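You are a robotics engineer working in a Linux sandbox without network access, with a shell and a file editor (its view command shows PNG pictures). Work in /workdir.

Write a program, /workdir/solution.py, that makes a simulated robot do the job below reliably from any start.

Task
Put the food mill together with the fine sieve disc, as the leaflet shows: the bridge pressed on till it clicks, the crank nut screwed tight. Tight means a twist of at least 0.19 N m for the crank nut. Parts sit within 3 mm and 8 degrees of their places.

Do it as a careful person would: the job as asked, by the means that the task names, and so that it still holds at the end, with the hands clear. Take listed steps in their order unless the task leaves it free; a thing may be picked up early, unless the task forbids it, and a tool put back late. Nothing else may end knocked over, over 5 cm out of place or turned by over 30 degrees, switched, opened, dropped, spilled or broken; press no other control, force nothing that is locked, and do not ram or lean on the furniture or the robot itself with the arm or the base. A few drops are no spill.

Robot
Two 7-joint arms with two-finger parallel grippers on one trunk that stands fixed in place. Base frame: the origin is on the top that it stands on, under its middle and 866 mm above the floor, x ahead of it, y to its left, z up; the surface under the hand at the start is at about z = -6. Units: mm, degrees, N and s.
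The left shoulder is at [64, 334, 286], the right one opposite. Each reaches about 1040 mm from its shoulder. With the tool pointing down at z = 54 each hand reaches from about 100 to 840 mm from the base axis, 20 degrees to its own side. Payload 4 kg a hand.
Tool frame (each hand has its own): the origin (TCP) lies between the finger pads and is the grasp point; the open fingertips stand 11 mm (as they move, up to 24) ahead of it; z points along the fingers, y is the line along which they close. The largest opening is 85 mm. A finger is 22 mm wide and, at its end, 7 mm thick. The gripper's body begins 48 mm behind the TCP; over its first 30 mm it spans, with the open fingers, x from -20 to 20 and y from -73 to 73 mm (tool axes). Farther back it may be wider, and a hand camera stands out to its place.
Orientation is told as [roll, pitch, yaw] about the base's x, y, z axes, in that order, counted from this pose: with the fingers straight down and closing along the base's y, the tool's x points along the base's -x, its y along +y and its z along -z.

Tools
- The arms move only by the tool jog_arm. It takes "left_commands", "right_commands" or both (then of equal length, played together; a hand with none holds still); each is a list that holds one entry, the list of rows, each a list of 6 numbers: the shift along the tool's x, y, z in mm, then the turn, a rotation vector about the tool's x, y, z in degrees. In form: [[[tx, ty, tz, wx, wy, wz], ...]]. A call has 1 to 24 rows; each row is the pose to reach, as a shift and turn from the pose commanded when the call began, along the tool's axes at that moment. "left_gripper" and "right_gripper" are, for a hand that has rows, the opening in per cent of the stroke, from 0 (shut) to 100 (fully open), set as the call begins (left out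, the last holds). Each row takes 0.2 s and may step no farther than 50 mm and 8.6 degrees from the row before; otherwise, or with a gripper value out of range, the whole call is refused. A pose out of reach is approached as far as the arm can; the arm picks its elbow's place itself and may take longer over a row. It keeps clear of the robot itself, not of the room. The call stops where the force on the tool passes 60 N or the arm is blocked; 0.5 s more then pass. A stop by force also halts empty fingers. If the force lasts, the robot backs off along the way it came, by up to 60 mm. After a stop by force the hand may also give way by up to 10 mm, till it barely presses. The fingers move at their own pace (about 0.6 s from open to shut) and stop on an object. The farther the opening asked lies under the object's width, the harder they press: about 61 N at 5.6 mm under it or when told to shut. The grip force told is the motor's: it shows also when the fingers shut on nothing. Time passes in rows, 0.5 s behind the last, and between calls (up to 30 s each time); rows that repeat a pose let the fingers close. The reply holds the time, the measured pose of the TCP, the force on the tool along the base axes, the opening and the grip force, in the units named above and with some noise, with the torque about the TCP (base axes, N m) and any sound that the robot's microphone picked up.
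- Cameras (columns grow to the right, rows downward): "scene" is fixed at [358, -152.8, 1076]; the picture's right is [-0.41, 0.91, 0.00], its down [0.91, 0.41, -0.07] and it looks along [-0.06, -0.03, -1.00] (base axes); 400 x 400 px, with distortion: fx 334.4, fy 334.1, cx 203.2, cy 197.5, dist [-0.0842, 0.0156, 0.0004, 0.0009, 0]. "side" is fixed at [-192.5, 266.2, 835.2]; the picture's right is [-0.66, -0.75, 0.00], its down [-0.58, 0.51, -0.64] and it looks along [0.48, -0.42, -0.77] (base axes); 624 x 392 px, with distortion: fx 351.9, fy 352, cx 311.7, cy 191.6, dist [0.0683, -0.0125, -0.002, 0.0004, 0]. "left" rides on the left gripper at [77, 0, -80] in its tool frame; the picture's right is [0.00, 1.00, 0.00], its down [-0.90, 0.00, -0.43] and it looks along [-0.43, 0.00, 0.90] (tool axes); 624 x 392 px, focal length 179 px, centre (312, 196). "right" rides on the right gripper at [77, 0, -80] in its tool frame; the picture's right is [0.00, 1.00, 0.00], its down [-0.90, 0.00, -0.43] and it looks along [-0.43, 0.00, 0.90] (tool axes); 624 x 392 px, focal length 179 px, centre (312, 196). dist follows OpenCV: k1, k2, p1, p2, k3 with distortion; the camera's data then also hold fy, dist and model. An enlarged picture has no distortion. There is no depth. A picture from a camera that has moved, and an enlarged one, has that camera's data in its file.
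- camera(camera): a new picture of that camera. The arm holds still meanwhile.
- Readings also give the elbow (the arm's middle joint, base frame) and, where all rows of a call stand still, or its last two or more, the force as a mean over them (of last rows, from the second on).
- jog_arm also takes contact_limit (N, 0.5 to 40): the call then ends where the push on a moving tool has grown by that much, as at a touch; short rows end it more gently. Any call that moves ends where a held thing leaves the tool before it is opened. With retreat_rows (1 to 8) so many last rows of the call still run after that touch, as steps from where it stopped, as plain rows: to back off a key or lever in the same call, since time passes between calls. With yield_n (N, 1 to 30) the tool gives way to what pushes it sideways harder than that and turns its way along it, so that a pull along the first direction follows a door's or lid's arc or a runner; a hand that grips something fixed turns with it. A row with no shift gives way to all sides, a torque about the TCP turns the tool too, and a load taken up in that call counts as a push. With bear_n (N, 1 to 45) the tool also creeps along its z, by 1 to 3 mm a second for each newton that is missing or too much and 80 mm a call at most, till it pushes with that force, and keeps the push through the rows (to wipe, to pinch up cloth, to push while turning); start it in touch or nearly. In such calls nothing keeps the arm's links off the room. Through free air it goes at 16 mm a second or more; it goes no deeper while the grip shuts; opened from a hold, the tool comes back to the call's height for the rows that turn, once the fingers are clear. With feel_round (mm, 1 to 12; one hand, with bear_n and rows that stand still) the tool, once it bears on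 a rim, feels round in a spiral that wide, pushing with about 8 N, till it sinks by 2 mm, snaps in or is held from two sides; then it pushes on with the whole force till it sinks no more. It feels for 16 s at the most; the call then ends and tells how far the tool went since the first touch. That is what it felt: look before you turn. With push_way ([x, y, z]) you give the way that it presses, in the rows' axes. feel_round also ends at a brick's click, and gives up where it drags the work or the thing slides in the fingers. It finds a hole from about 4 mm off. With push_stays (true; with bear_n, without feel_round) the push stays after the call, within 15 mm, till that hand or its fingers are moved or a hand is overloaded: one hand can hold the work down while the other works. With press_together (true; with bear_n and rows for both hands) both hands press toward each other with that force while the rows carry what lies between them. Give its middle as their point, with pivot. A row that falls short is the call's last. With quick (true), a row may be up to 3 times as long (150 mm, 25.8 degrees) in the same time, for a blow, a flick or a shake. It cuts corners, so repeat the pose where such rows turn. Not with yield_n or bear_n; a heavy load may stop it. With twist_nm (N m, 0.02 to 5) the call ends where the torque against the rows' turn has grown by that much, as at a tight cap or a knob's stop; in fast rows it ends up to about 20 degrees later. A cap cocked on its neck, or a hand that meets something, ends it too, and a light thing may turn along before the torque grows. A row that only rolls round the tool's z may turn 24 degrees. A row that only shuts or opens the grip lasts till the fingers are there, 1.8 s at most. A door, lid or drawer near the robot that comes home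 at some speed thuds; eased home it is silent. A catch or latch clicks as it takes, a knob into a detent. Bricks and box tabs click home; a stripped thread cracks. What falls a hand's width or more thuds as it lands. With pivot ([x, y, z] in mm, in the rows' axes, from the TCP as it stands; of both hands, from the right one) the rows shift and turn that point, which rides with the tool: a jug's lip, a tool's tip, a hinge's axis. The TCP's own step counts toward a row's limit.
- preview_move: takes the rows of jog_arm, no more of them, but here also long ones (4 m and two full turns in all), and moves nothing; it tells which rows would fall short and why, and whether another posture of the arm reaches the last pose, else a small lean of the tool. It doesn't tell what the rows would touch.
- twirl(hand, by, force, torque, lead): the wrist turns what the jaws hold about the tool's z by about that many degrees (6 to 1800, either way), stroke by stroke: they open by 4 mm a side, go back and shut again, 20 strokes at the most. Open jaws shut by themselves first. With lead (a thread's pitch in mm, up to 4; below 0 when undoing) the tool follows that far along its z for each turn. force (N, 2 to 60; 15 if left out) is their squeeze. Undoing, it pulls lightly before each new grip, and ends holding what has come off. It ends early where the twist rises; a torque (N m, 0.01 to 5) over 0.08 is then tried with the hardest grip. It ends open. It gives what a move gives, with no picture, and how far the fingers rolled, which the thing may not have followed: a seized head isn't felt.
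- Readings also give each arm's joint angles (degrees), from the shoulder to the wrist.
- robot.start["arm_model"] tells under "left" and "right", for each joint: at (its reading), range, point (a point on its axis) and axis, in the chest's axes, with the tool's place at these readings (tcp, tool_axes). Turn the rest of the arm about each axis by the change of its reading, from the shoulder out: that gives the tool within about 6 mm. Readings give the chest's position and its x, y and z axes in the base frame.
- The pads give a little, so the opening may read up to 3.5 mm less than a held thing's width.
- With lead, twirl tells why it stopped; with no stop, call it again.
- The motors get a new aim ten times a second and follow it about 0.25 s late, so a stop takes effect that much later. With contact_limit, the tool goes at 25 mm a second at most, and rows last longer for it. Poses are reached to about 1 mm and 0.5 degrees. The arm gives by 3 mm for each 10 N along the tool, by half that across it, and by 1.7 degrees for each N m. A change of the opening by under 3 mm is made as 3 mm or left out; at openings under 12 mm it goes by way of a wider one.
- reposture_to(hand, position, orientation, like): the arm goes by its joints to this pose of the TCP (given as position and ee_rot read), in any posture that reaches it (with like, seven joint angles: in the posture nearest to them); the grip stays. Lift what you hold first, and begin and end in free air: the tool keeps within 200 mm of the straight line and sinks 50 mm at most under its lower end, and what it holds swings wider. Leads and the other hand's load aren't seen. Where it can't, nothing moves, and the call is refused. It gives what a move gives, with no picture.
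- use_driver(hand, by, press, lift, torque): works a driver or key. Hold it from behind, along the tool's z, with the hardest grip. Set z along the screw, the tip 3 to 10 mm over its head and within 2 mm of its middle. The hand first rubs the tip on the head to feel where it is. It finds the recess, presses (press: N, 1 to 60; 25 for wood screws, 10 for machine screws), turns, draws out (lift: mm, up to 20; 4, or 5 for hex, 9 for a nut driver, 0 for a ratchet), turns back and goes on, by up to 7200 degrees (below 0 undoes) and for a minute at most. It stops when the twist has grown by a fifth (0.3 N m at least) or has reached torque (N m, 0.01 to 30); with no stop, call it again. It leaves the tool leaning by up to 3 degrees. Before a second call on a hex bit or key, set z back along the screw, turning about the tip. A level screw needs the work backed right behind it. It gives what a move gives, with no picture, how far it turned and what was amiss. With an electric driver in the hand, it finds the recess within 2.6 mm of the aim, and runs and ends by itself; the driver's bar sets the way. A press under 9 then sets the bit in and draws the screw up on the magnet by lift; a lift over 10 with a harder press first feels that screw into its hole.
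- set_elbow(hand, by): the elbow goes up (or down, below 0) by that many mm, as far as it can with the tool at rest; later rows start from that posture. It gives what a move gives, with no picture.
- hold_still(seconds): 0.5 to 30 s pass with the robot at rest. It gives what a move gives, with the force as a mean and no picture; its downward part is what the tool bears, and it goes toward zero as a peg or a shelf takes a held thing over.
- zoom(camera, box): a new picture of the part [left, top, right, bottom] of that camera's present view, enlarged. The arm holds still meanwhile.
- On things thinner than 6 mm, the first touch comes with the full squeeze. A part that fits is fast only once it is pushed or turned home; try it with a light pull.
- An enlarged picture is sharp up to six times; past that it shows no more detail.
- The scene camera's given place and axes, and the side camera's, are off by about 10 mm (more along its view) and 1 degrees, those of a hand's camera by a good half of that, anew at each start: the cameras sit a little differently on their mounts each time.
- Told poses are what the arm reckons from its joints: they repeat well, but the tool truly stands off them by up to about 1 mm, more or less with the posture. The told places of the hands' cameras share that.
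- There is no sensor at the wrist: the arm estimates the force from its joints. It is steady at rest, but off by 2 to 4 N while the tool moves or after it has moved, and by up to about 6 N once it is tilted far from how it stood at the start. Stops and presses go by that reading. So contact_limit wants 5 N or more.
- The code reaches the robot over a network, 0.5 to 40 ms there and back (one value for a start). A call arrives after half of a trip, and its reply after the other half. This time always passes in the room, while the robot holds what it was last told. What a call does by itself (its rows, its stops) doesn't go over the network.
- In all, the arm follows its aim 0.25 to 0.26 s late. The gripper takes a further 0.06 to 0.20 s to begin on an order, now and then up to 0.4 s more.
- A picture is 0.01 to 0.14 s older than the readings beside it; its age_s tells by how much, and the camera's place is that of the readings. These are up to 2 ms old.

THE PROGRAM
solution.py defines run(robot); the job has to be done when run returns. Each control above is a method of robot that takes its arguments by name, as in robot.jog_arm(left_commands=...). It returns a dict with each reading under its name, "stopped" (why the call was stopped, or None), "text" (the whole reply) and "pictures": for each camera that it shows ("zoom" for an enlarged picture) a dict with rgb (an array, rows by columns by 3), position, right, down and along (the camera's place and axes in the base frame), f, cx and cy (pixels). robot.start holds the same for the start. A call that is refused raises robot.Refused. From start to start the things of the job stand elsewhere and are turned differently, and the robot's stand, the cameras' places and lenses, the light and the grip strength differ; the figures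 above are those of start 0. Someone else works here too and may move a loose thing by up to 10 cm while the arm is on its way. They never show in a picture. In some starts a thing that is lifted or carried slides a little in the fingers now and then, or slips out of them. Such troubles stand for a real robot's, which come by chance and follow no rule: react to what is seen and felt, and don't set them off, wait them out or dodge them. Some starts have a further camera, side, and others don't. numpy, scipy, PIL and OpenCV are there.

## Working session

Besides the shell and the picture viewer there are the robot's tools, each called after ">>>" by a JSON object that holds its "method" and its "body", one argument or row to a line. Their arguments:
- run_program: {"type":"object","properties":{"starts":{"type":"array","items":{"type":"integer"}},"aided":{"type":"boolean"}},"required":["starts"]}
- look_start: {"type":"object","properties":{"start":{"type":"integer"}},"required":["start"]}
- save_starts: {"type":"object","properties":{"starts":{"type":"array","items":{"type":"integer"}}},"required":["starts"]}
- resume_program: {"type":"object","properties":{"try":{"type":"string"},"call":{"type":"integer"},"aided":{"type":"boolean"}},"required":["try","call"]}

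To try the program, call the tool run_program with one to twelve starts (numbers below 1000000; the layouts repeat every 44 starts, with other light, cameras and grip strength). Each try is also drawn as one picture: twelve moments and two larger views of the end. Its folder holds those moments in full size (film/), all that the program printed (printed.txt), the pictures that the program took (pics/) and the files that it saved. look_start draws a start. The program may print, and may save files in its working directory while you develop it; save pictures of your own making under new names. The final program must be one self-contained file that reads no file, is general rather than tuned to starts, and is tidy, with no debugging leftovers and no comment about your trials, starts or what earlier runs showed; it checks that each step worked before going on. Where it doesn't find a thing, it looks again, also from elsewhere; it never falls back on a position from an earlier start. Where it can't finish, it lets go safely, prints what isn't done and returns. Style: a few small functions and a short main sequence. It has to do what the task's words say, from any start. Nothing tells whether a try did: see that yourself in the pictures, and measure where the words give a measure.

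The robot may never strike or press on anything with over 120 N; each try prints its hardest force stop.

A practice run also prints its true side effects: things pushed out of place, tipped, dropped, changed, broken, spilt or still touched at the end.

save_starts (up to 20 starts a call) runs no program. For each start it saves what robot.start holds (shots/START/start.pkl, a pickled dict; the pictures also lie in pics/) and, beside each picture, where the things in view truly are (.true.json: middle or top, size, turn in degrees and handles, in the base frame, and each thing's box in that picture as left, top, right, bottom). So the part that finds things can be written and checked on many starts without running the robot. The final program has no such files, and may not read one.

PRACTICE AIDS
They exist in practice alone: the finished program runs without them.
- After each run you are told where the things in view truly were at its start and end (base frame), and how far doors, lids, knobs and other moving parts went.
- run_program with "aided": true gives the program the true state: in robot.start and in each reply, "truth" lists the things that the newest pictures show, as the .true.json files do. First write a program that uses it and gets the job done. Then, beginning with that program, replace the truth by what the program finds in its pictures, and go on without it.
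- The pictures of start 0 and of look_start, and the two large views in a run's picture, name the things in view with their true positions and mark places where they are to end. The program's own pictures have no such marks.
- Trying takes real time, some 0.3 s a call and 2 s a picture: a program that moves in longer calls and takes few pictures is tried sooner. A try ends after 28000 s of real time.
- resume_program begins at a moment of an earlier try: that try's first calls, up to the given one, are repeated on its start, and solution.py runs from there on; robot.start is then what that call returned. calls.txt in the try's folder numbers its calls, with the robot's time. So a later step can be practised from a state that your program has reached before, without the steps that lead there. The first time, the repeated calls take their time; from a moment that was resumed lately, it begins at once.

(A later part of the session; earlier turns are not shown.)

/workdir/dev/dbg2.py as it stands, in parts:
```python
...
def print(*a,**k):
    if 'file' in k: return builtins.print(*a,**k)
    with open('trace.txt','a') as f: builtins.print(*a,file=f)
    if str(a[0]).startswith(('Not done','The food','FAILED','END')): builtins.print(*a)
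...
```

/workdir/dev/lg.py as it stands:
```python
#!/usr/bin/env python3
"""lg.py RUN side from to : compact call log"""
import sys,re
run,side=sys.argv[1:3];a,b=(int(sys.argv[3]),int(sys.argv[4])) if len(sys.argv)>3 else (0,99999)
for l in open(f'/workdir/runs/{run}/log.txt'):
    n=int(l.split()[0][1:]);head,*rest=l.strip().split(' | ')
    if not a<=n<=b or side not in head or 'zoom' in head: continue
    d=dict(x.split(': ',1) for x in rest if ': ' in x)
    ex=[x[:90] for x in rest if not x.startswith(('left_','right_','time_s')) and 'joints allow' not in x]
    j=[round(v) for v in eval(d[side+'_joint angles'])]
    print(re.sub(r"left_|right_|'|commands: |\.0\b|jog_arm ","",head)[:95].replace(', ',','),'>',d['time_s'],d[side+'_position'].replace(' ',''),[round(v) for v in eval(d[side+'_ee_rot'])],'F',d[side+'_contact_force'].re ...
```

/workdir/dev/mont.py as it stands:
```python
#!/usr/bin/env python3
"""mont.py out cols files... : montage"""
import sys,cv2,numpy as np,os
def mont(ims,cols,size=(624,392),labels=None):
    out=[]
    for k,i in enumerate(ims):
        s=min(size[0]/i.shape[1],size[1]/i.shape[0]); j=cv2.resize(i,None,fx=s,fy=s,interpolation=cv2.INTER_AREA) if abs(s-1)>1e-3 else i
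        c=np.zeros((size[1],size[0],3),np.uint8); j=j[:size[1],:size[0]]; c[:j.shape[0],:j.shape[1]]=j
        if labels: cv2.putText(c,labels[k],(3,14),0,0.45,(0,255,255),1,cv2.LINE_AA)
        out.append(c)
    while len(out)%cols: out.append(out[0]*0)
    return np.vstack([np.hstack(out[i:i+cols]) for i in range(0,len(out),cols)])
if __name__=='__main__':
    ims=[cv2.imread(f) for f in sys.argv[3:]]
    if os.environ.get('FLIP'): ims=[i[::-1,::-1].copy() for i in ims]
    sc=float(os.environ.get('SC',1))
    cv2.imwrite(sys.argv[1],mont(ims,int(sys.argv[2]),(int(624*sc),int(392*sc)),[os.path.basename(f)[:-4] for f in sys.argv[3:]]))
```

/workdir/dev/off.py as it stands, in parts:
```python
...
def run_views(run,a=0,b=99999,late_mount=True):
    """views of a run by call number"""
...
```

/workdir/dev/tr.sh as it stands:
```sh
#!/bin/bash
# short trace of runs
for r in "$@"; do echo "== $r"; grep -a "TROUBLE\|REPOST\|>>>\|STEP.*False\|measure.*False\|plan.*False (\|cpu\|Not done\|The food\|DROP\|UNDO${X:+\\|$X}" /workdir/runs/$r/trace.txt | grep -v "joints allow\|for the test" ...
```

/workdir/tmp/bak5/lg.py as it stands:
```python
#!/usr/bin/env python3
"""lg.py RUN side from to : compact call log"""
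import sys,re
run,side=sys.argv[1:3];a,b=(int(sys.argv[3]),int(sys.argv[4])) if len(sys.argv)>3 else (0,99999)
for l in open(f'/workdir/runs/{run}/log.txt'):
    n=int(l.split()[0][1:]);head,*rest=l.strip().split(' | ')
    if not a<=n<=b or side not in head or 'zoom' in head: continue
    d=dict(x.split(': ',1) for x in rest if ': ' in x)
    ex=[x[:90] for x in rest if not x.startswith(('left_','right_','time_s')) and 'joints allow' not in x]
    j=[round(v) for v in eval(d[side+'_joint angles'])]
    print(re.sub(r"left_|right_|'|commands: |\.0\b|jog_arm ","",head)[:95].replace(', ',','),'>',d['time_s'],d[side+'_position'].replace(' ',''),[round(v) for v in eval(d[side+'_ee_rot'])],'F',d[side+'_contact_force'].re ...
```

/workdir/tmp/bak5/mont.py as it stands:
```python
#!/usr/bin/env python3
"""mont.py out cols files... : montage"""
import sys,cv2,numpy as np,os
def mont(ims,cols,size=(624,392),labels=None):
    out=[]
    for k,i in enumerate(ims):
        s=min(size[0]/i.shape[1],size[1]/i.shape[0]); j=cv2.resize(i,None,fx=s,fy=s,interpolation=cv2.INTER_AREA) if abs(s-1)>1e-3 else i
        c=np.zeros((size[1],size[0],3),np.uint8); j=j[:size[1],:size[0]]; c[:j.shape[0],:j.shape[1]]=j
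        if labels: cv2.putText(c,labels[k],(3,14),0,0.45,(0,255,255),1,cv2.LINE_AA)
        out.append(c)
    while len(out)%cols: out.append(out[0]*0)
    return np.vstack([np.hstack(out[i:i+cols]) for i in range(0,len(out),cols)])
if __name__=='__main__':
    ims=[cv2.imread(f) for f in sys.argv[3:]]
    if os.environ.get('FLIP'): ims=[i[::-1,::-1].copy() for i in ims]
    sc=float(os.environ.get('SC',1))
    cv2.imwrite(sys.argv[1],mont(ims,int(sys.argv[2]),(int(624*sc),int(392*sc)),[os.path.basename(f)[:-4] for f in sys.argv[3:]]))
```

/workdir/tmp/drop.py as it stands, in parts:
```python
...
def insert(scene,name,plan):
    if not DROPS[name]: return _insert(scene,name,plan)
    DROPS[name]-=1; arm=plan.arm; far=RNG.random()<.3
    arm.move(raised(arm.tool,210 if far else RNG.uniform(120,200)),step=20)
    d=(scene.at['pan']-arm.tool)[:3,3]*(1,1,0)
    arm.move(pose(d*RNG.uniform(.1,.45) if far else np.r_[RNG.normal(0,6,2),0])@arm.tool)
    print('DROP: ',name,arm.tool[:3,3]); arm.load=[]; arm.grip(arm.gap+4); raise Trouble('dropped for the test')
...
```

```bash
cd /workdir; X="plan\|sightings\|STEP" W=190 bash dev/tr.sh 034_start13
```

```text
== 034_start13
[ 1130 #513] measure bridge False
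[ 1150 #524] sightings [([390, -123, 29], 0.75), ([480, -68, 13], 0.51), ([480, -94, 13], 0.51)]
[ 1191 #531] plan bridge False ('right', ([ 54.8, 0. , -12.8]), 'lean 1/90 cost 9.4', '[ 390.4 -123.9 29.1] up[-0.01 -0. -1. ] h-86.1', '->', '[370. 0. 280.] up[0. 1. 0.] h0.0')
[ 1191 #531] plan bridge True ('left', ([ 0. , -0. , 18.7]), 'lean 179/0 cost 0.2', '[ 390.4 -123.9 29.1] up[-0.01 -0. -1. ] h-86.1', '->', '[380.1 156.7 98.6] up[0. 0.] h-91.8')
DROP: bridge [371.8 38. 278.5]
 >>> [ 1278 #570] jog_arm heard: thud
[ 1293 #578] measure bridge False
[ 1308 #587] sightings [([386, 17, 8], 0.86), ([292, 50, 1], 0.51)]
[ 1349 #594] plan bridge True ('right', ([-4.6, 0. , 20.1]), 'lean 16/15 cost 3.4', '[386.9 17.7 8.7] up[-0. 12.7] h161.0', '->', '[380.1 156.7 98.6] up[0. 0.] h88.2')
[ 1371 #602] TROUBLE something is in the way of the fingers 
[ 1387 #613] plan bridge True ('right', ([-54.8, -0. , 18.7]), 'lean 12/0 cost 9.5', '[386.7 18.1 5.9] up[-0.4 11.6] h161.1', '->', '[380.1 156.7 98.6] up[0. 0.] h88.2')
DROP: bridge [442.2 -2.7 197.9]
[ 1434 #638] measure bridge False
[ 1447 #647] sightings [([382, 59, 9], 0.75)]
[ 1488 #654] plan bridge False ('right', ([-60.6, 0. , -18.5]), 'lean 15/75 cost 13.1', '[382.8 60.4 7.7] up[ 0.01 -0.08 -1. ] h12.9', '->', '[370. 0. 280.] up[0. 1. 0.] h45.0')
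[ 1488 #654] plan bridge True ('left', ([ 0. , -0. , 18.7]), 'lean 175/0 cost 0.2', '[382.8 60.4 7.7] up[ 0.01 -0.08 -1. ] h12.9', '->', '[380.1 156.7 98.6] up[0. 0.] h88.2')
[ 1523 #668] TROUBLE it slides in the fingers 
[ 1549 #681] TROUBLE no hand can take it as it lies 
[ 1563 #687] plan bridge False ('right', ([-60.6, 0. , -18.5]), 'lean 15/75 cost 13.1', '[382.4 60.7 7.2] up[-0.01 0.04 -1. ] h12.8', '->', '[370. 0. 280.] up[0. 1. 0.] h45.0')
[ 1563 #687] plan bridge True ('left', ([ 0. , -0. , 18.7]), 'lean 178/0 cost 0.2', '[382.4 60.7 7.2] up[-0.01 0.04 -1. ] h12.8', '->', '[380.1 156.7 98.6] up[0. 0.] h88.2')
 >>> [ 1643 #728] jog_arm 8 the left tool went since the first touch: [0.3, -2.8, -10.4]
 >>> [ 1643 #728] jog_arm 8 stopped in row 4 (left hand): it sank and bears again, or is held from two sides; the commanded pose is now the measured one
[ 1665 #738] STEP put on the bridge True
 >>> [ 1677 #744] jog_arm 15 heard: snap
[ 1682 #745] STEP press the bridge till it clicks True
[ 1682 #745] sightings []
[ 1699 #756] sightings [([491, -86, 16], 0.55), ([499, 44, 5], 0.51)]
[ 1739 #763] measure crank False
[ 1748 #769] measure crank False
[ 1748 #769] sightings []
[ 1748 #769] sightings []
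[ 1794 #779] sightings [([493, -92, 12], 0.55), ([490, 23, 10], 0.52), ([492, -50, 0], 0.52)]
[ 1832 #785] measure crank False
[ 1842 #791] measure crank False
[ 1851 #797] measure crank False
[ 1851 #797] sightings [([316, -143, 17], 0.74)]
[ 1888 #803] plan crank True ('left', ([ 0. , -0. , 24.8]), 'lean 1/0 cost 0.6', '[ 317.1 -143.1 18.3] up[ 0.3 -0.6] h-91.5', '->', '[385.2 149.8 107.8] up[0. 0.] h93.5')
DROP: crank [ 315.9 -142.3 133.7]
[ 1929 #827] plan crank True ('left', ([ 0. , -0. , 24.8]), 'lean 11/0 cost 0.6', '[ 316.6 -125.4 23.5] up[ 0.1 -10.5] h-94.5', '->', '[385.2 149.8 107.8] up[0. 0.] h93.5')
DROP: crank [343.7 -15.5 210.3]
[ 1971 #851] measure crank False
[ 1985 #860] sightings [([265, 31, 9], 0.88)]
[ 2026 #867] plan crank True ('left', ([-0. , 0. , 24.8]), 'lean 2/0 cost 0.0', '[265.7 30.4 10.9] up[-1.7 0.6] h-135.3', '->', '[385.2 149.8 107.8] up[0. 0.] h93.5')
DROP: crank [265.7 27.6 190.5]
 >>> [ 2051 #881] jog_arm heard: thud
[ 2065 #890] measure crank False
[ 2083 #900] sightings [([291, 22, 11], 0.77)]
[ 2126 #909] plan crank False ('right', ([ 63.8, -16.6, 18.1]), 'lean 40/38 cost 16.8', '[292.3 21.2 8.3] up[-0.31 0.95 0.04] h17.8', '->', '[364.2 -59.9 16.6] up[-0. -1. 0.] h180.0')
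[ 2201 #943] plan crank False ('left', ([ 63.8, -14.7, 37. ]), 'lean 21/47 cost 15.0', '[362.6 -57.3 21.5] up[ 0.05 -1. 0.02] h-177.3', '->', '[416.2 -97.4 8.7] up[19.6 -0. ] h-90.0')
[ 2267 #972] plan crank True ('left', ([ 0. , -0. , 24.8]), 'lean 6/0 cost 0.2', '[420.2 -99.9 11. ] up[0.3 5.7] h-87.7', '->', '[385.2 149.8 107.8] up[0. 0.] h93.5')
DROP: crank [ 415.6 -101.2 195.4]
 >>> [ 2290 #986] jog_arm heard: thud
[ 2304 #995] measure crank False
[ 2323 #1006] sightings [([480, 41, -1], 0.73)]
[ 2362 #1012] plan crank True ('left', ([ 0. , -0. , 24.8]), 'lean 1/0 cost 0.2', '[480.4 41.5 -2.7] up[ 0.8 -0.3] h-90.9', '->', '[385.2 149.8 107.8] up[0. 0.] h93.5')
[ 2376 #1017] TROUBLE something is in the way of the fingers 
[ 2392 #1027] plan crank True ('left', ([ 8.6, -0. , 26.6]), 'lean 23/23 cost 6.2', '[480.4 41.6 -1.9] up[-0.5 -0.4] h-90.5', '->', '[385.2 149.8 107.8] up[0. 0.] h93.5')
[ 2449 #1054] measure pan False
[ 2466 #1064] sightings [([396, 134, 98], 0.75)]
 >>> [ 2533 #1086] jog_arm 8 the left tool went since the first touch: [0.5, 2.9, -8.8]
 >>> [ 2533 #1086] jog_arm 8 stopped in row 4 (left hand): it sank and bears again, or is held from two sides; the commanded pose is now the measured one
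 >>> [ 2538 #1087] jog_arm 8 the left tool went since the first touch: [2.3, -1.0, -10.2]
 >>> [ 2538 #1087] jog_arm 8 stopped in row 4 (left hand): it sank and bears again, or is held from two sides; the commanded pose is now the measured one
 >>> [ 2552 #1097] jog_arm 8 the left tool went since the first touch: [-0.1, 0.3, -7.7]
 >>> [ 2552 #1097] jog_arm 8 stopped in row 4 (left hand): it sank and bears again, or is held from two sides; the commanded pose is now the measured one
 >>> [ 2555 #1098] jog_arm 8 the left tool went since the first touch: [0.3, 2.4, -11.2]
 >>> [ 2555 #1098] jog_arm 8 stopped in row 4 (left hand): it sank and bears again, or is held from two sides; the commanded pose is now the measured one
 >>> [ 2570 #1107] jog_arm 8 the left tool went since the first touch: [-1.1, 1.4, -19.7]
 >>> [ 2570 #1107] jog_arm 8 stopped in row 4 (left hand): it sank and bears again, or is held from two sides; the commanded pose is now the measured one
[ 2607 #1129] STEP put on the crank True
[ 2607 #1129] sightings []
[ 2625 #1139] sightings [([372, 163, -2], 0.67)]
[ 2641 #1149] measure nut False [-0.45, 0.54, -0.45]
[ 2641 #1149] sightings []
[ 2641 #1149] sightings []
[ 2677 #1159] sightings []
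[ 2677 #1159] sightings []
[ 2677 #1159] sightings []
[ 2696 #1169] sightings []
[ 2696 #1169] sightings []
[ 2696 #1169] sightings []
[ 2721 #1181] sightings [([102, 295, -2], 0.76), ([30, 290, -2], 0.74)]
[ 2748 #1193] measure nut False [-0.06, 0.19, -0.02]
[ 2799 #1205] measure nut False [-0.23, 0.27, -0.03]
[ 2856 #1218] sightings [([200, -117, -2], 0.75), ([265, -60, -2], 0.7)]
[ 2882 #1231] plan nut True ('left', ([ 0. , 0. , 26.2]), 'lean 1/0 cost 0.4', '[ 199.3 -107.6 11. ] up[-0.5 -0.6] h-41.4', '->', '[402. 132.4 124.7] up[0. 0.] h-84.4')
DROP: nut [269.7 -24. 209.7]
 >>> [ 2931 #1245] jog_arm heard: thud
[ 2968 #1263] measure nut False [-0.02, -0.19, -0.03]
[ 3011 #1273] sightings [([267, -24, -2], 0.82)]
[ 3024 #1283] plan nut True ('left', ([-0. , 0. , 26.2]), 'lean 1/0 cost 0.2', '[270.1 -22.5 10.5] up[-0.3 1. ] h-165.5', '->', '[402. 132.4 124.7] up[0. 0.] h-84.4')
DROP: nut [273.7 -20.6 178.7]
 >>> [ 3071 #1297] jog_arm heard: thud
[ 3093 #1310] measure nut False [0.0, 0.31, 0.33]
[ 3131 #1319] sightings [([321, 54, -2], 0.83), ([263, -58, -2], 0.69)]
[ 3147 #1329] plan nut True ('left', ([-2.4, 0. , 26. ]), 'lean 8/8 cost 1.4', '[324.8 53.9 -2.7] up[ 2.7 -1.4] h62.9', '->', '[402. 132.4 124.7] up[0. 0.] h-39.4')
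[ 3194 #1340] TROUBLE it does not sit right in the fingers 
[ 3222 #1354] measure nut False [-0.02, -0.04, -0.02]
[ 3265 #1364] sightings []
[ 3265 #1364] sightings []
[ 3265 #1364] sightings []
[ 3282 #1374] sightings []
[ 3282 #1374] sightings []
[ 3282 #1374] sightings []
[ 3302 #1385] sightings [([267, -60, -2], 0.68)]
[ 3319 #1395] measure nut False [-0.07, -0.02, -0.1]
[ 3354 #1404] sightings []
[ 3354 #1404] sightings []
[ 3354 #1404] sightings [([370, 72, 91], 0.67)]
[ 3368 #1414] measure nut False [0.25, -0.05, -0.22]
[ 3424 #1427] sightings [([100, 292, -2], 0.75), ([32, 287, -2], 0.69)]
[ 3464 #1442] measure nut False [0.31, -0.35, 0.08]
 >>> [ 3499 #1446] jog_arm right hand out of reach, approached as far as the arm can: row 14 (row 14: the arm would meet the robot's body; short by 19.0 mm and 3.0 degrees)
 >>> [ 3524 #1451] jog_arm right hand out of reach, approached as far as the arm can: row 14 (row 14: the arm would meet the robot's body; short by 10.0 mm and 1.0 degrees)
 >>> [ 3561 #1463] jog_arm right hand out of reach, approached as far as the arm can: row 14 (row 14: the arm would meet the robot's body; short by 19.0 mm and 1.0 degrees)
 >>> [ 3586 #1468] jog_arm right hand out of reach, approached as far as the arm can: row 14 (row 14: the arm would meet the robot's body; short by 19.0 mm and 1.0 degrees)
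[ 3594 #1470] measure nut False [0.67, 0.36, 0.58]
[ 3662 #1487] sightings [([280, -330, -2], 0.73)]
[ 3680 #1498] measure nut False [0.06, -0.58, -0.08]
[ 3732 #1511] sightings [([27, -290, -2], 0.78), ([100, -290, -2], 0.72)]
[ 3755 #1522] measure nut False [0.8, -0.09, -0.09]
[ 3814 #1535] measure nut False [0.22, 0.35, 0.08]
 >>> [ 3848 #1539] jog_arm right hand out of reach, approached as far as the arm can: row 8 (row 8: joint 1 at its end (1 is at the shoulder); short by 36.0 mm and 4.0 degrees)
[ 3889 #1553] sightings []
[ 3902 #1563] sightings [([97, 295, -2], 0.76)]
[ 3952 #1581] measure nut False [0.35, 0.33, 0.29]
[ 3997 #1592] sightings []
[ 4014 #1602] sightings [([30, -377, -2], 0.77), ([100, -292, -2], 0.73), ([105, -367, -2], 0.71)]
[ 4039 #1615] measure nut False [0.24, 0.15, -0.02]
[ 4093 #1627] measure nut False [-0.06, -0.02, -0.05]
[ 4145 #1639] measure nut False [-0.05, -0.07, 0.1]
[ 4145 #1639] TROUBLE the crank nut is nowhere to be seen 
[ 4210 #1652] STEP put on the crank nut False
cpu 1058
```

```bash
cd /workdir && sed -n '/#1329/,/#1364/p' runs/034_start13/trace.txt | cut -c1-200; python3 dev/lg.py 034_start13 left 1333 1348 | cut -c1-200; cat > tmp/x.py <<'E'
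import sys; sys.path.insert(0,'dev')
from off import *
V=run_views('034_start13',1329,1374)
print(list(V))
cv2.imwrite('tmp/a.png',mont([v.rgb[...,::-1] for v in V.values()][:12],4,(468,294),labels=[str(k) for k in V]))
E
python3 tmp/x.py
```

```text
[ 3147 #1329] measure nut True [0.95, -0.09, 1.13]
[ 3147 #1329] plan nut True ('left', array([-2.4,  0. , 26. ]), 'lean 8/8 cost 1.4', '[324.8  53.9  -2.7] up[ 2.7 -1.4] h62.9', '->', '[402.  132.4 124.7] up[0. 0.] h-39.4')
   fit [ 3184 #1333] still_there nut 0.58 [325.1  52.7  -3. ] up[ 2.6 -1.4] h60.1 d [-0.8 -0.9 -0.3 -0.1 -0.1 -2.8]
   fit [ 3194 #1340] check_load nut 0.14 [323.   50.9  28.9] up[ 0.2 -1.1] h57.4 d [-2.4  2.   1.3 -2.3 -0.8 -2.9]
[ 3194 #1340] TROUBLE it does not sit right in the fingers ['run', 'run', 'attempt', 'put_on', 'pick', 'check_load']
put on the crank nut: it does not sit right in the fingers
[ 3222 #1354] measure nut False [-0.02, -0.04, -0.02]
[ 3265 #1364] sightings []
#1334 {contact_limit: 8,commands: (16,[-1,1.1,70.2,-0.4,0.1,2.7])} > 3187.6 [324.8,49.8,23.1] [-3, 8, -120] F [1.2,-1.7,1.8] w 41.6
#1335 {commands: (3,[0,0,0,0,0,0]),gripper: 35.18464614713633} > 3188.9 [325.0,49.4,23.9] [-3, 8, -120] F [-0.8,-0.1,2.9] w 30.4
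#1336 {commands: (3,[0,0,0,0,0,0]),gripper: 0} > 3190.4 [325.1,49.1,24.1] [-3, 8, -120] F [0.0,-3.1,3.8] w 26.8
#1337 {commands: (4,[1.3,-0.5,-9.9,-0,0,0])} > 3191.7 [325.0,49.4,32.8] [-3, 8, -120] F [0.6,-0.8,0.0] w 26.8
#1338 {commands: (4,[1.3,-0.3,-11.2,-0.1,-0,-0])} > 3193.1 [324.7,49.5,44.7] [-3, 8, -120] F [-0.4,-1.0,-0.4] w 26.8
#1339 {commands: (4,[1.1,0.1,-9.4,-0.1,-0,-0])} > 3194.4 [325.8,48.8,53.4] [-3, 8, -120] F [-0.1,-3.1,-1.2] w 26.8
#1341 {commands: (9,[20.4,-7.9,-155.1,-0,-0,0])} > 3197.2 [325.3,49.3,210.4] [-3, 8, -120] F [0.5,-1.6,0.9] w 26.8
#1342 {commands: (16,[473.6,-275.3,-84,-6.6,-5.4,60])} > 3200.9 [320.6,581.2,367.4] [0, 0, -180] F [-1.5,-2.3,0.0] w 26.8
#1343 {commands: (1,[-0.6,1.2,-2.6,0.3,0.1,0.1])} > 3201.7 [320.6,579.8,370.1] [0, 0, 180] F [-1.6,-0.5,0.7] w 26.8
[1329, 1333, 1340, 1347, 1350, 1354, 1357, 1361, 1364, 1367, 1370, 1374]
```

View /workdir/tmp/a.png

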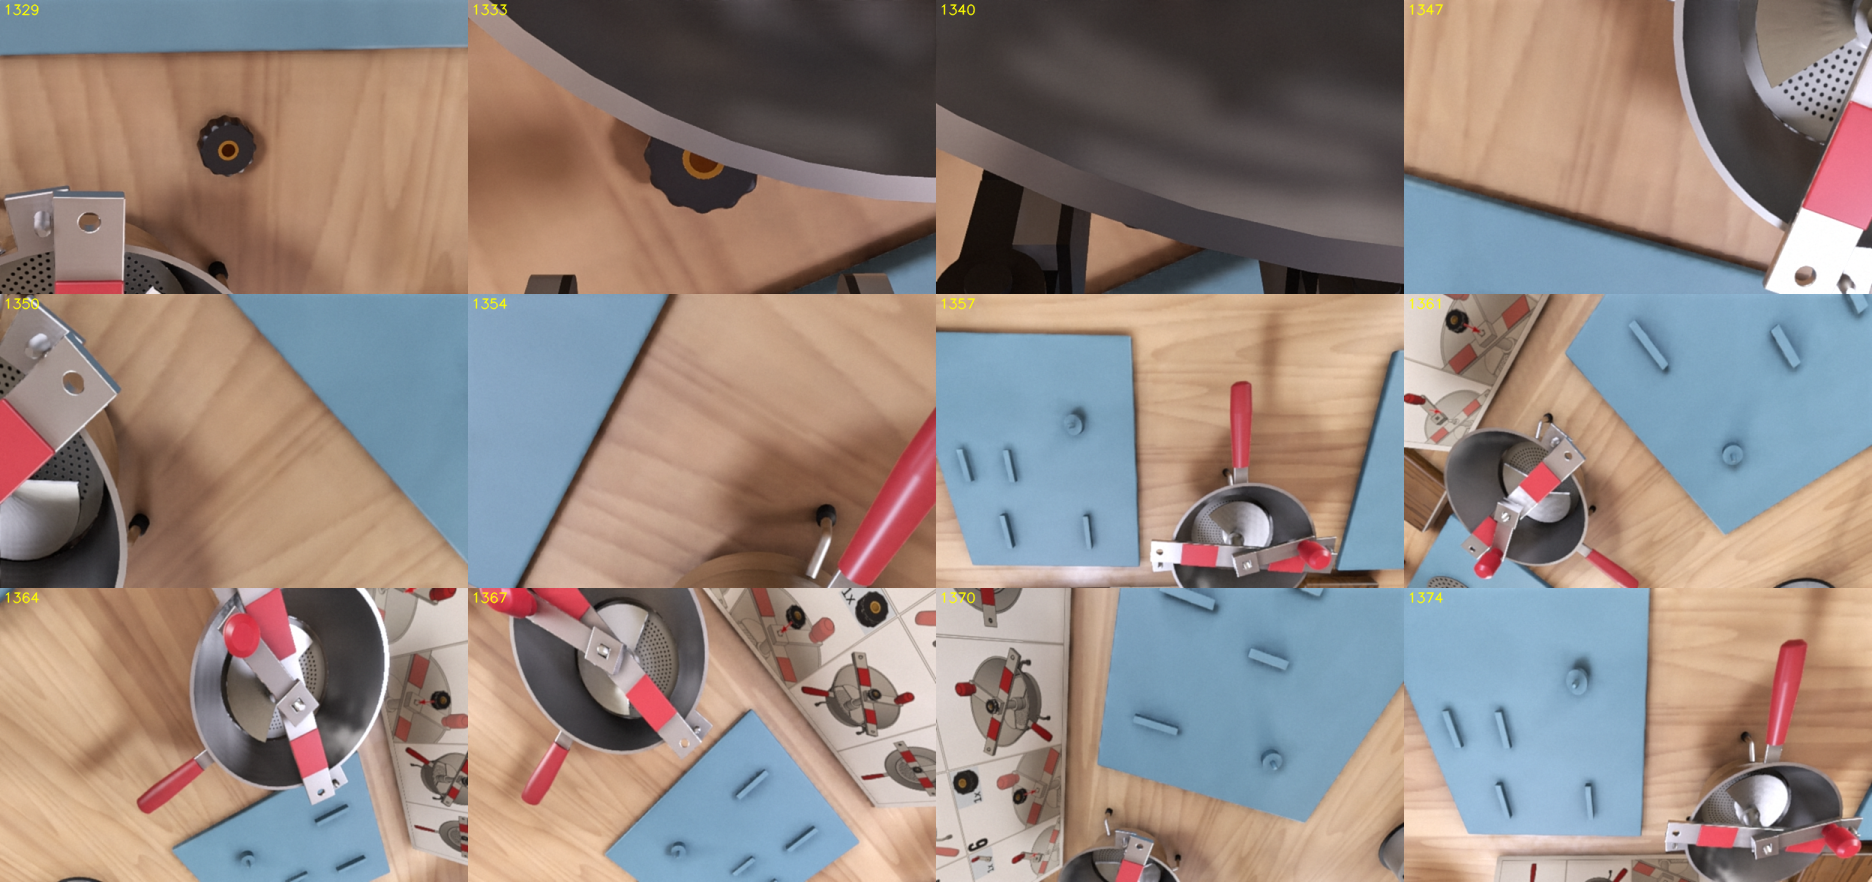

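```bash
cd /workdir && sed -n '/#587/,/#745/p' runs/034_start13/trace.txt | cut -c1-170 | grep -v plan; sed -n '/#1012/,/#1129.*STEP/p' runs/034_start13/trace.txt | cut -c1-170 | grep -v "plan\|>>>"; grep -a "^#134[4-9]\|^#135[0-4]" runs/034_start13/log.txt | cut -c1-120; sed -n '/^def clear_hands/,$p' dev/f_task.py
```

```text
[ 1308 #587] sightings [([386, 17, 8], 0.86), ([292, 50, 1], 0.51)]
[ 1349 #594] measure bridge True
   fit [ 1369 #601] still_there bridge 0.99 [386.9  17.7   8.9] up[-0.1 12.7] h161.0 d [-0.   0.   0.3 -0.   0.1  0. ]
[ 1371 #602] TROUBLE something is in the way of the fingers ['run', 'run', 'attempt', 'put_on', 'pick', 'grasp']
put on the bridge: something is in the way of the fingers
[ 1387 #613] measure bridge True
   fit [ 1403 #618] still_there bridge 0.83 [387.6  17.1   6.4] up[-0.4 11.7] h161.0 d [-1.2  0.7  0.3 -0.   0.1 -0.2]
   fit [ 1414 #625] check_load bridge 0.90 [387.5  16.4  38.9] up[-0.3 12.2] h161.0 d [ 0.5 -0.5 -0.6  0.1  0.1 -0.6]
[ 1414 #625] picked bridge 26.0 of 25.9 slid [ 0.5 -0.5 -0.6  0.1  0.1 -0.6]
DROP:  bridge [442.2  -2.7 197.9]
[ 1419 #628] TROUBLE dropped for the test ['_run_code', '<module>', 'run', 'run', 'attempt', 'put_on', 'insert']
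put on the bridge: dropped for the test
[ 1434 #638] measure bridge False
[ 1447 #647] sightings [([382, 59, 9], 0.75)]
[ 1488 #654] measure bridge True
   fit [ 1506 #658] still_there bridge 0.96 [383.2  60.5   8. ] up[ 0.01 -0.08 -1.  ] h12.6 d [ 0.3  0.  -0.3 -0.  -0.   0.3]
   fit [ 1517 #665] check_load bridge 0.65 [387.8  61.2  40. ] up[-0.04 -0.01 -1.  ] h12.2 d [ 4.2  0.2 -1.3  4.  -2.1  0.2]
[ 1523 #668] TROUBLE it slides in the fingers ['<module>', 'run', 'run', 'attempt', 'put_on', 'pick']
put on the bridge: it slides in the fingers
[ 1538 #678] measure bridge True
[ 1549 #681] TROUBLE no hand can take it as it lies ['<module>', 'run', 'run', 'attempt', 'put_on', 'choose']
put on the bridge: no hand can take it as it lies
[ 1563 #687] measure bridge True
   fit [ 1582 #691] still_there bridge 0.96 [382.1  60.6   7.5] up[-0.01  0.04 -1.  ] h12.8 d [-0.3  0.  -0.3  0.1  0.1 -0. ]
   fit [ 1593 #698] check_load bridge 0.69 [384.9  61.3  40.4] up[-0.03  0.06 -1.  ] h12.7 d [ 2.4 -0.3 -2.2  1.2 -1.1 -0.1]
[ 1593 #698] picked bridge 26.0 of 25.9 slid [ 2.4 -0.3 -2.2  1.2 -1.1 -0.1]
   fit [ 1602 #703] check_load bridge 0.85 [369.6   0.6 282.8] up[-0.05  1.   -0.03] h-100.2 d [-3.5 -0.1  1.  -2.9  1.9  0. ]
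   fit [ 1612 #708] still_there bridge 0.93 [369.9   0.3 282.7] up[-0.05  1.   -0.03] h-90.2 d [ 0.2 -0.2 -0.2  0.   0.  -0.2]
   fit [ 1631 #718] still_there pan 0.80 [385.3 151.8  98.2] up[0.1 0. ] h-93.8 d [ 4.8  5.3 -0.3 -0.1 -0.  -2. ]
   fit [ 1631 #719] check_load bridge 0.89 [380.  157.3 193.2] up[-0.4 -0.5] h88.8 d [ 0.4 -0.1  2.3 -0.5 -0.6  0.4]
   fit [ 1636 #721] check_load bridge 0.88 [384.7 153.1 140. ] up[ 3.3 -0.2] h86.2 d [ 0.   0.3 -0.2  3.1 -0.3 -0.1]
   fit [ 1636 #722] still_there pan 0.79 [385.  152.   98.1] up[ 0.1 -0. ] h-95.9 d [-0.2 -0.3 -0.1  0.   0.1 -2. ]
   >>> [ 1643 #728] jog_arm 8 left joints allow a turn about the tool's z of: [360.0, -130.0]
   >>> [ 1643 #728] jog_arm 8 the left tool went since the first touch: [0.3, -2.8, -10.4]
   >>> [ 1643 #728] jog_arm 8 stopped in row 4 (left hand): it sank and bears again, or is held from two sides; the commanded pose is now the measured one
[ 1650 #728] lowered 1.3 off [-3.3 -0.2  1.3  2.2  0.1 -1.3] F [ 1.7 -1.   3.2]
   fit [ 1665 #738] review pan 0.78 [384.9 151.6  98.2] up[ 0.1 -0. ] h-96.0 d [ 0.4 -0.1  0.1  0.  -0.  -0.1]
   fit [ 1665 #738] review paddle 0.78 [384.8 150.6  42.3] up[ 0.2 -0.3] h4.3 d [ 0.2  0.  -0.3  0.   0.2  8.3]
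   fit [ 1665 #738] review bridge 0.85 [385.3 149.7  99.4] up[-1.5  0.3] h82.8 d [-2.3 -0.5  1.2 -1.6  0.2 -1.4]
[ 1665 #738] STEP put on the bridge True
   fit [ 1670 #741] still_there pan 0.89 [385.1 151.3  98.3] up[ 0.2 -0.1] h-96.8 d [ 0.2  0.3  0.1 -0.1  0.1 -0.8]
   >>> [ 1677 #744] jog_arm 15 heard: snap
[ 1682 #745] STEP press the bridge till it clicks True
[ 2362 #1012] measure crank True
   fit [ 2372 #1016] still_there crank 0.89 [480.3  41.9  -2.5] up[ 0.7 -0.4] h-91.0 d [-0.4 -0.1  0.2  0.1  0.1 -0.1]
[ 2376 #1017] TROUBLE something is in the way of the fingers ['run', 'run', 'attempt', 'put_on', 'pick', 'grasp']
put on the crank: something is in the way of the fingers
[ 2392 #1027] measure crank True
   fit [ 2406 #1032] still_there crank 0.84 [480.3  41.8  -2.1] up[-0.4 -0.5] h-90.4 d [-0.3 -0.1 -0.2 -0.1  0.   0.1]
   fit [ 2417 #1039] check_load crank 0.70 [479.8  42.1  27.6] up[-0.2 -0.3] h-90.5 d [-0.4 -0.4 -0.4  0.  -0.5  0.2]
[ 2417 #1039] picked crank 24.0 of 23.9 slid [-0.4 -0.4 -0.4  0.  -0.5  0.2]
   fit [ 2427 #1044] still_there pan 0.17 [389.5 143.7  98.2] up[ 0.1 -0.1] h-101.0 d [ 7.   5.3 -0.   0.   0.1 -4.2]
[ 2449 #1054] measure pan False
[ 2466 #1064] sightings [([396, 134, 98], 0.75)]
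[ 2508 #1071] measure pan True
   fit [ 2522 #1077] check_load crank 0.68 [397.  135.8 179. ] up[-0.8 -3.3] h103.6 d [ 1.2 -0.  -3.6 -1.1 -2.9 -0.6]
   fit [ 2526 #1079] check_load crank 0.76 [397.5 134.  138.7] up[0.9 0.1] h104.7 d [-0.1  0.1 -0.1  1.2 -0.   0.7]
   fit [ 2526 #1080] still_there pan 0.79 [397.5 134.5  98.1] up[-0.1  0. ] h-86.1 d [ 0.6  0.8  0.2  0.1 -0.   0. ]
[ 2542 #1087] lowered -2.9 off [ 0.8 -3.1 -3.2 -0.1 -1.5 -0.1] F [-2.3 -1.2  0.9]
   fit [ 2544 #1089] check_load crank 0.77 [398.3 133.9 138.9] up[ 0.1 -0.8] h104.3 d [ 0.3 -0.1  0.   0.1 -0.6  0.3]
   fit [ 2546 #1091] check_load crank 0.78 [396.9 133.1 139.4] up[0.1 0.1] h103.3 d [ 0.   1.4 -0.2  0.5 -0.1 -1. ]
   fit [ 2546 #1092] still_there pan 0.79 [400.2 133.8  98.3] up[-0.2  0. ] h-84.7 d [0.9 2.6 0.2 0.1 0.  1.4]
[ 2560 #1098] lowered -3.3 off [ 3.5 -1.6 -3.5 -0.  -1.   0. ] F [-0.7 -2.   1.9]
   fit [ 2563 #1100] check_load crank 0.83 [401.2 132.9 139.3] up[-0.3 -0.6] h105.8 d [ 0.2 -0.5  0.1 -0.4 -0.4  0.3]
   fit [ 2564 #1102] check_load crank 0.79 [400.2 132.4 139.7] up[-0.3 -0.4] h105.4 d [ 0.1  0.1 -0.4  0.2 -0.4  0. ]
   fit [ 2564 #1103] still_there pan 0.80 [401.7 134.6  98.1] up[-0.1  0.1] h-84.0 d [-0.7  1.6 -0.2 -0.1 -0.   0.7]
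[ 2577 #1107] lowered -3.2 off [ 2.  -0.3 -3.5  0.2 -2.2 -0.2] F [-0.8 -2.4  3.1]
   fit [ 2579 #1109] check_load crank 0.73 [403.5 134.  140. ] up[-0.4 -0.4] h107.2 d [ 0.1 -1.5  0.4 -0.4 -0.2  1.2]
   fit [ 2581 #1111] check_load crank 0.76 [401.1 133.7 138.9] up[-0.2  0.7] h105.4 d [-0.   1.2  0.1  0.3  0.1 -1. ]
   fit [ 2581 #1112] still_there pan 0.81 [401.9 134.8  98.1] up[-0.1  0. ] h-84.1 d [-0.1  0.2  0.   0.   0.1 -0. ]
[ 2591 #1119] lowered -1.8 off [ 0.7 -0.1 -1.9  0.1 -0.3  0.3] F [-0.4 -2.   3.5]
   fit [ 2607 #1129] review pan 0.89 [401.7 133.8  98. ] up[-0.1 -0. ] h-84.4 d [ 1.  -0.4 -0.1  0.   0.  -0.4]
   fit [ 2607 #1129] review crank 0.78 [402.4 132.9 106.7] up[-4.3  1.7] h106.2 d [-0.5  0.1 -0.8 -3.4  2.7  0.1]
[ 2607 #1129] STEP put on the crank True
#1345 jog_arm {'right_commands': (21, [6.1, -632.2, 59.2, 0.0, 0.0, -104.9])} | time_s: 3206.4 | left_position: [320.5, 
#1346 jog_arm {'right_commands': (2, [-1.0, 1.2, -0.1, 0.2, 0.3, 0.1])} | time_s: 3207.4 | left_position: [320.6, 580.0,
#1347 zoom {'camera': 'right', 'box': [260, 116, 364, 182]} | 5.94 times; it has an f, cx and cy of its own
#1348 jog_arm {'right_commands': (21, [-75.9, -21.0, 0.1, 17.3, 10.1, 149.0])} | time_s: 3212.3 | left_position: [320.5,
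#1349 jog_arm {'right_commands': (2, [0.1, -0.1, 0.1, -0.0, 0.0, -0.3])} | time_s: 3213.2 | left_position: [320.5, 580.0
#1350 zoom {'camera': 'right', 'box': [260, 114, 364, 180]} | 5.94 times; it has an f, cx and cy of its own
#1351 jog_arm {'right_commands': (21, [-65.3, -2.5, 12.9, -17.0, 4.2, -153.4])} | time_s: 3218.1 | left_position: [320.5
#1352 jog_arm {'right_commands': (14, [39.1, -23.5, -2.0, 3.9, -9.1, -102.3])} | time_s: 3221.4 | left_position: [320.5,
#1353 jog_arm {'right_commands': (2, [-0.7, -0.6, 0.5, -0.0, 0.1, 0.1])} | time_s: 3222.3 | left_position: [320.6, 580.0
#1354 zoom {'camera': 'right', 'box': [261, 114, 365, 179]} | 6.00 times; it has an f, cx and cy of its own
def clear_hands(scene):
    """Sets down what a hand still holds, opens the fingers and lifts the hands off the work."""
    for arm in sorted(scene.arms, key=lambda a: len(a.load)):
        arm.stays = False
        if arm.load:
            name, = (name for name, shape in scene.shapes.items() if shape is arm.load[0][0])
            goals = pose(free_spot(scene, name)) @ YAWS @ scene.shapes[name].rests([-arm.load[0][1][2, :3]])[0]
            set_down(scene, name, arm, goals[arm.posture(carrying(arm, goals, 0))[1].argmin()])
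        elif arm.tool[2, 3] < LOOK_HEIGHT - 10:
            scene.focus = arm.tool[:3, 3]
            let_go(arm)
        arm.rise()
```

```bash
cd /workdir && python3 dev/lg.py 034_start13 left 1013 1044 | cut -c1-220; grep -a -n "^ *84[2-5]\|^ *134[3-5]" runs/034_start13/calls.txt | cut -c1-300; cat > tmp/x.py <<'E'
import sys; sys.path.insert(0,'dev')
from off import *
V=run_views('034_start13',1000,1044)
print(list(V))
cv2.imwrite('tmp/a.png',mont([v.rgb[...,::-1] for v in V.values()][:12],4,(468,294),labels=[str(k) for k in V]))
E
python3 tmp/x.py
```

```text
#1013 {commands: (3,[0,0,0,0,0,0]),gripper: 44.60857435301006} > 2365.2 [387.1,-43.0,310.4] [-13, -8, 106] F [-0.1,-2.1,-0.8] w 37.6
#1014 {commands: (5,[-41.1,-87.5,129.5,-12.4,8.9,16.1])} > 2366.7 [481.7,40.3,210.1] [1, 0, 89] F [-0.3,-1.8,1.8] w 37.6
#1015 {contact_limit: 10,commands: (5,[-0.5,-1.5,118,-0.1,-0.2,-0.2])} > 2372.2 [481.2,41.7,92.2] [1, 0, 89] F [-0.3,-3.0,0.6] w 37.6
#1017 {contact_limit: 8,commands: (15,[0.3,-0.1,69.8,-0.1,-0,-0])} > 2375.9 [480.6,41.4,32.8] [1, -1, 89] F [-1.0,-1.0,2.3] w 37.6 stopped in row 14 (left hand): the force on the tool changed by as much as was asked; the
#1018 {commands: (3,[0,0,0,0,0,0]),gripper: 54.8235294117647} > 2377.2 [480.3,41.2,33.4] [1, -1, 89] F [-1.7,-1.2,3.0] w 46.4
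#1019 {commands: (8,[0,0,-60,-0,0,0])} > 2379.3 [481.5,41.3,93.1] [1, -1, 89] F [0.0,-1.6,-0.2] w 46.8
#1020 {commands: (7,[-1.4,1.8,-116.9,-0,0,0])} > 2381.3 [481.6,41.9,210.2] [1, -1, 89] F [0.4,-0.4,-1.5] w 46.8
#1021 {commands: (3,[31.3,42.7,-99.5,0.8,0.8,-15.9])} > 2383.2 [441.7,10.7,309.5] [0, 0, 105] F [-1.4,-0.5,1.0] w 46.8
#1022 {commands: (2,[0.2,1.8,-0.5,0,-0.2,-0.1])} > 2384.8 [439.1,10.0,310.2] [0, 0, 105] F [0.2,-1.2,-0.7] w 46.8
#1023 {commands: (3,[0,0,0,0,0,0]),gripper: 100} > 2386.4 [439.1,10.0,310.2] [0, 0, 105] F [0.2,-2.7,0.8] w 85.2
#1025 {commands: (17,[-72.1,-20.8,-0.1,-17.3,4.5,-118.8])} > 2390.6 [440.3,85.0,310.7] [10, -10, -136] F [-0.5,-2.5,-0.2] w 85.2
#1026 {commands: (2,[-0,-0.4,0.7,-0.2,-0,-0])} > 2391.6 [440.0,84.8,309.2] [10, -10, -136] F [0.3,-0.7,0.9] w 85.2
#1028 {commands: (3,[0,0,0,0,0,0]),gripper: 44.60857435301006} > 2394.9 [440.1,84.8,309.4] [10, -10, -136] F [0.2,-0.6,1.0] w 37.6
#1029 {commands: (21,[-7.4,61.4,110.9,42.4,-14.2,124])} > 2399.6 [477.4,8.9,214.9] [-3, -21, 96] F [0.6,-1.6,0.7] w 37.6
#1030 {commands: (2,[5.1,-1.4,3.4,0.3,-1.9,6.3])} > 2400.6 [479.9,4.8,210.3] [0, -23, 90] F [0.6,-2.0,-0.5] w 37.6
#1031 {contact_limit: 10,commands: (6,[46.1,1.4,112.1,0.1,-0.2,-0.1])} > 2406.1 [479.0,7.4,88.6] [-1, -23, 90] F [0.0,0.1,0.0] w 37.6
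#1033 {contact_limit: 8,commands: (15,[1.6,0.1,69.1,-0.4,0.1,0.1])} > 2410.0 [479.8,31.8,26.3] [0, -23, 90] F [-0.9,-2.1,3.7] w 37.6
#1034 {commands: (3,[0,0,0,0,0,0]),gripper: 31.66739788242183} > 2411.3 [480.8,32.5,24.9] [0, -23, 89] F [-1.3,-0.2,-0.5] w 26.4
#1035 {commands: (3,[0,0,0,0,0,0]),gripper: 0} > 2412.9 [480.8,32.5,25.0] [0, -23, 89] F [-0.8,-0.5,-0.3] w 24.0
#1036 {commands: (4,[-3.9,-0,-9.2,-0,-0,0])} > 2414.2 [480.6,32.4,35.1] [0, -23, 89] F [0.4,-1.3,-0.3] w 24.0
#1037 {commands: (4,[-4,-0.2,-9.1,-0,-0,0])} > 2415.5 [480.9,31.9,44.9] [0, -23, 89] F [0.6,-1.0,-2.4] w 24.0
#1038 {commands: (4,[-4.5,0.1,-9,-0,0.1,-0])} > 2416.8 [480.3,33.0,54.7] [0, -23, 89] F [0.0,-0.9,-3.9] w 24.0
#1040 {commands: (9,[-61.2,-0.5,-142.7,-0,-0,0])} > 2419.7 [479.9,33.9,210.5] [0, -23, 90] F [0.0,-2.0,-0.6] w 24.0
#1041 {commands: (21,[-85.4,67.8,35.9,-38,17.5,-128.9])} > 2424.4 [413.3,126.8,210.1] [8, -6, -138] F [0.6,-0.9,-0.9] w 24.0
#1042 {commands: (8,[0.3,-42.9,-6.3,-5.1,-11.9,-50.3])} > 2426.5 [384.3,159.5,210.1] [0, -23, -87] F [0.8,-1.9,-0.4] w 24.0
#1043 {commands: (2,[-0.4,-0,0.3,-0.1,-0.2,-0.2])} > 2427.4 [384.3,158.9,209.4] [0, -23, -86] F [-0.4,-0.4,-0.1] w 24.0
842:842 1958.5 s jog_arm
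843:843 1959.8 s jog_arm
844:844 1962.0 s jog_arm
845:845 1963.3 s jog_arm
1343:1343 3201.7 s jog_arm
1344:1344 3206.4 s jog_arm
1345:1345 3207.4 s jog_arm
[1002, 1006, 1009, 1012, 1016, 1024, 1027, 1032, 1039, 1044]
```

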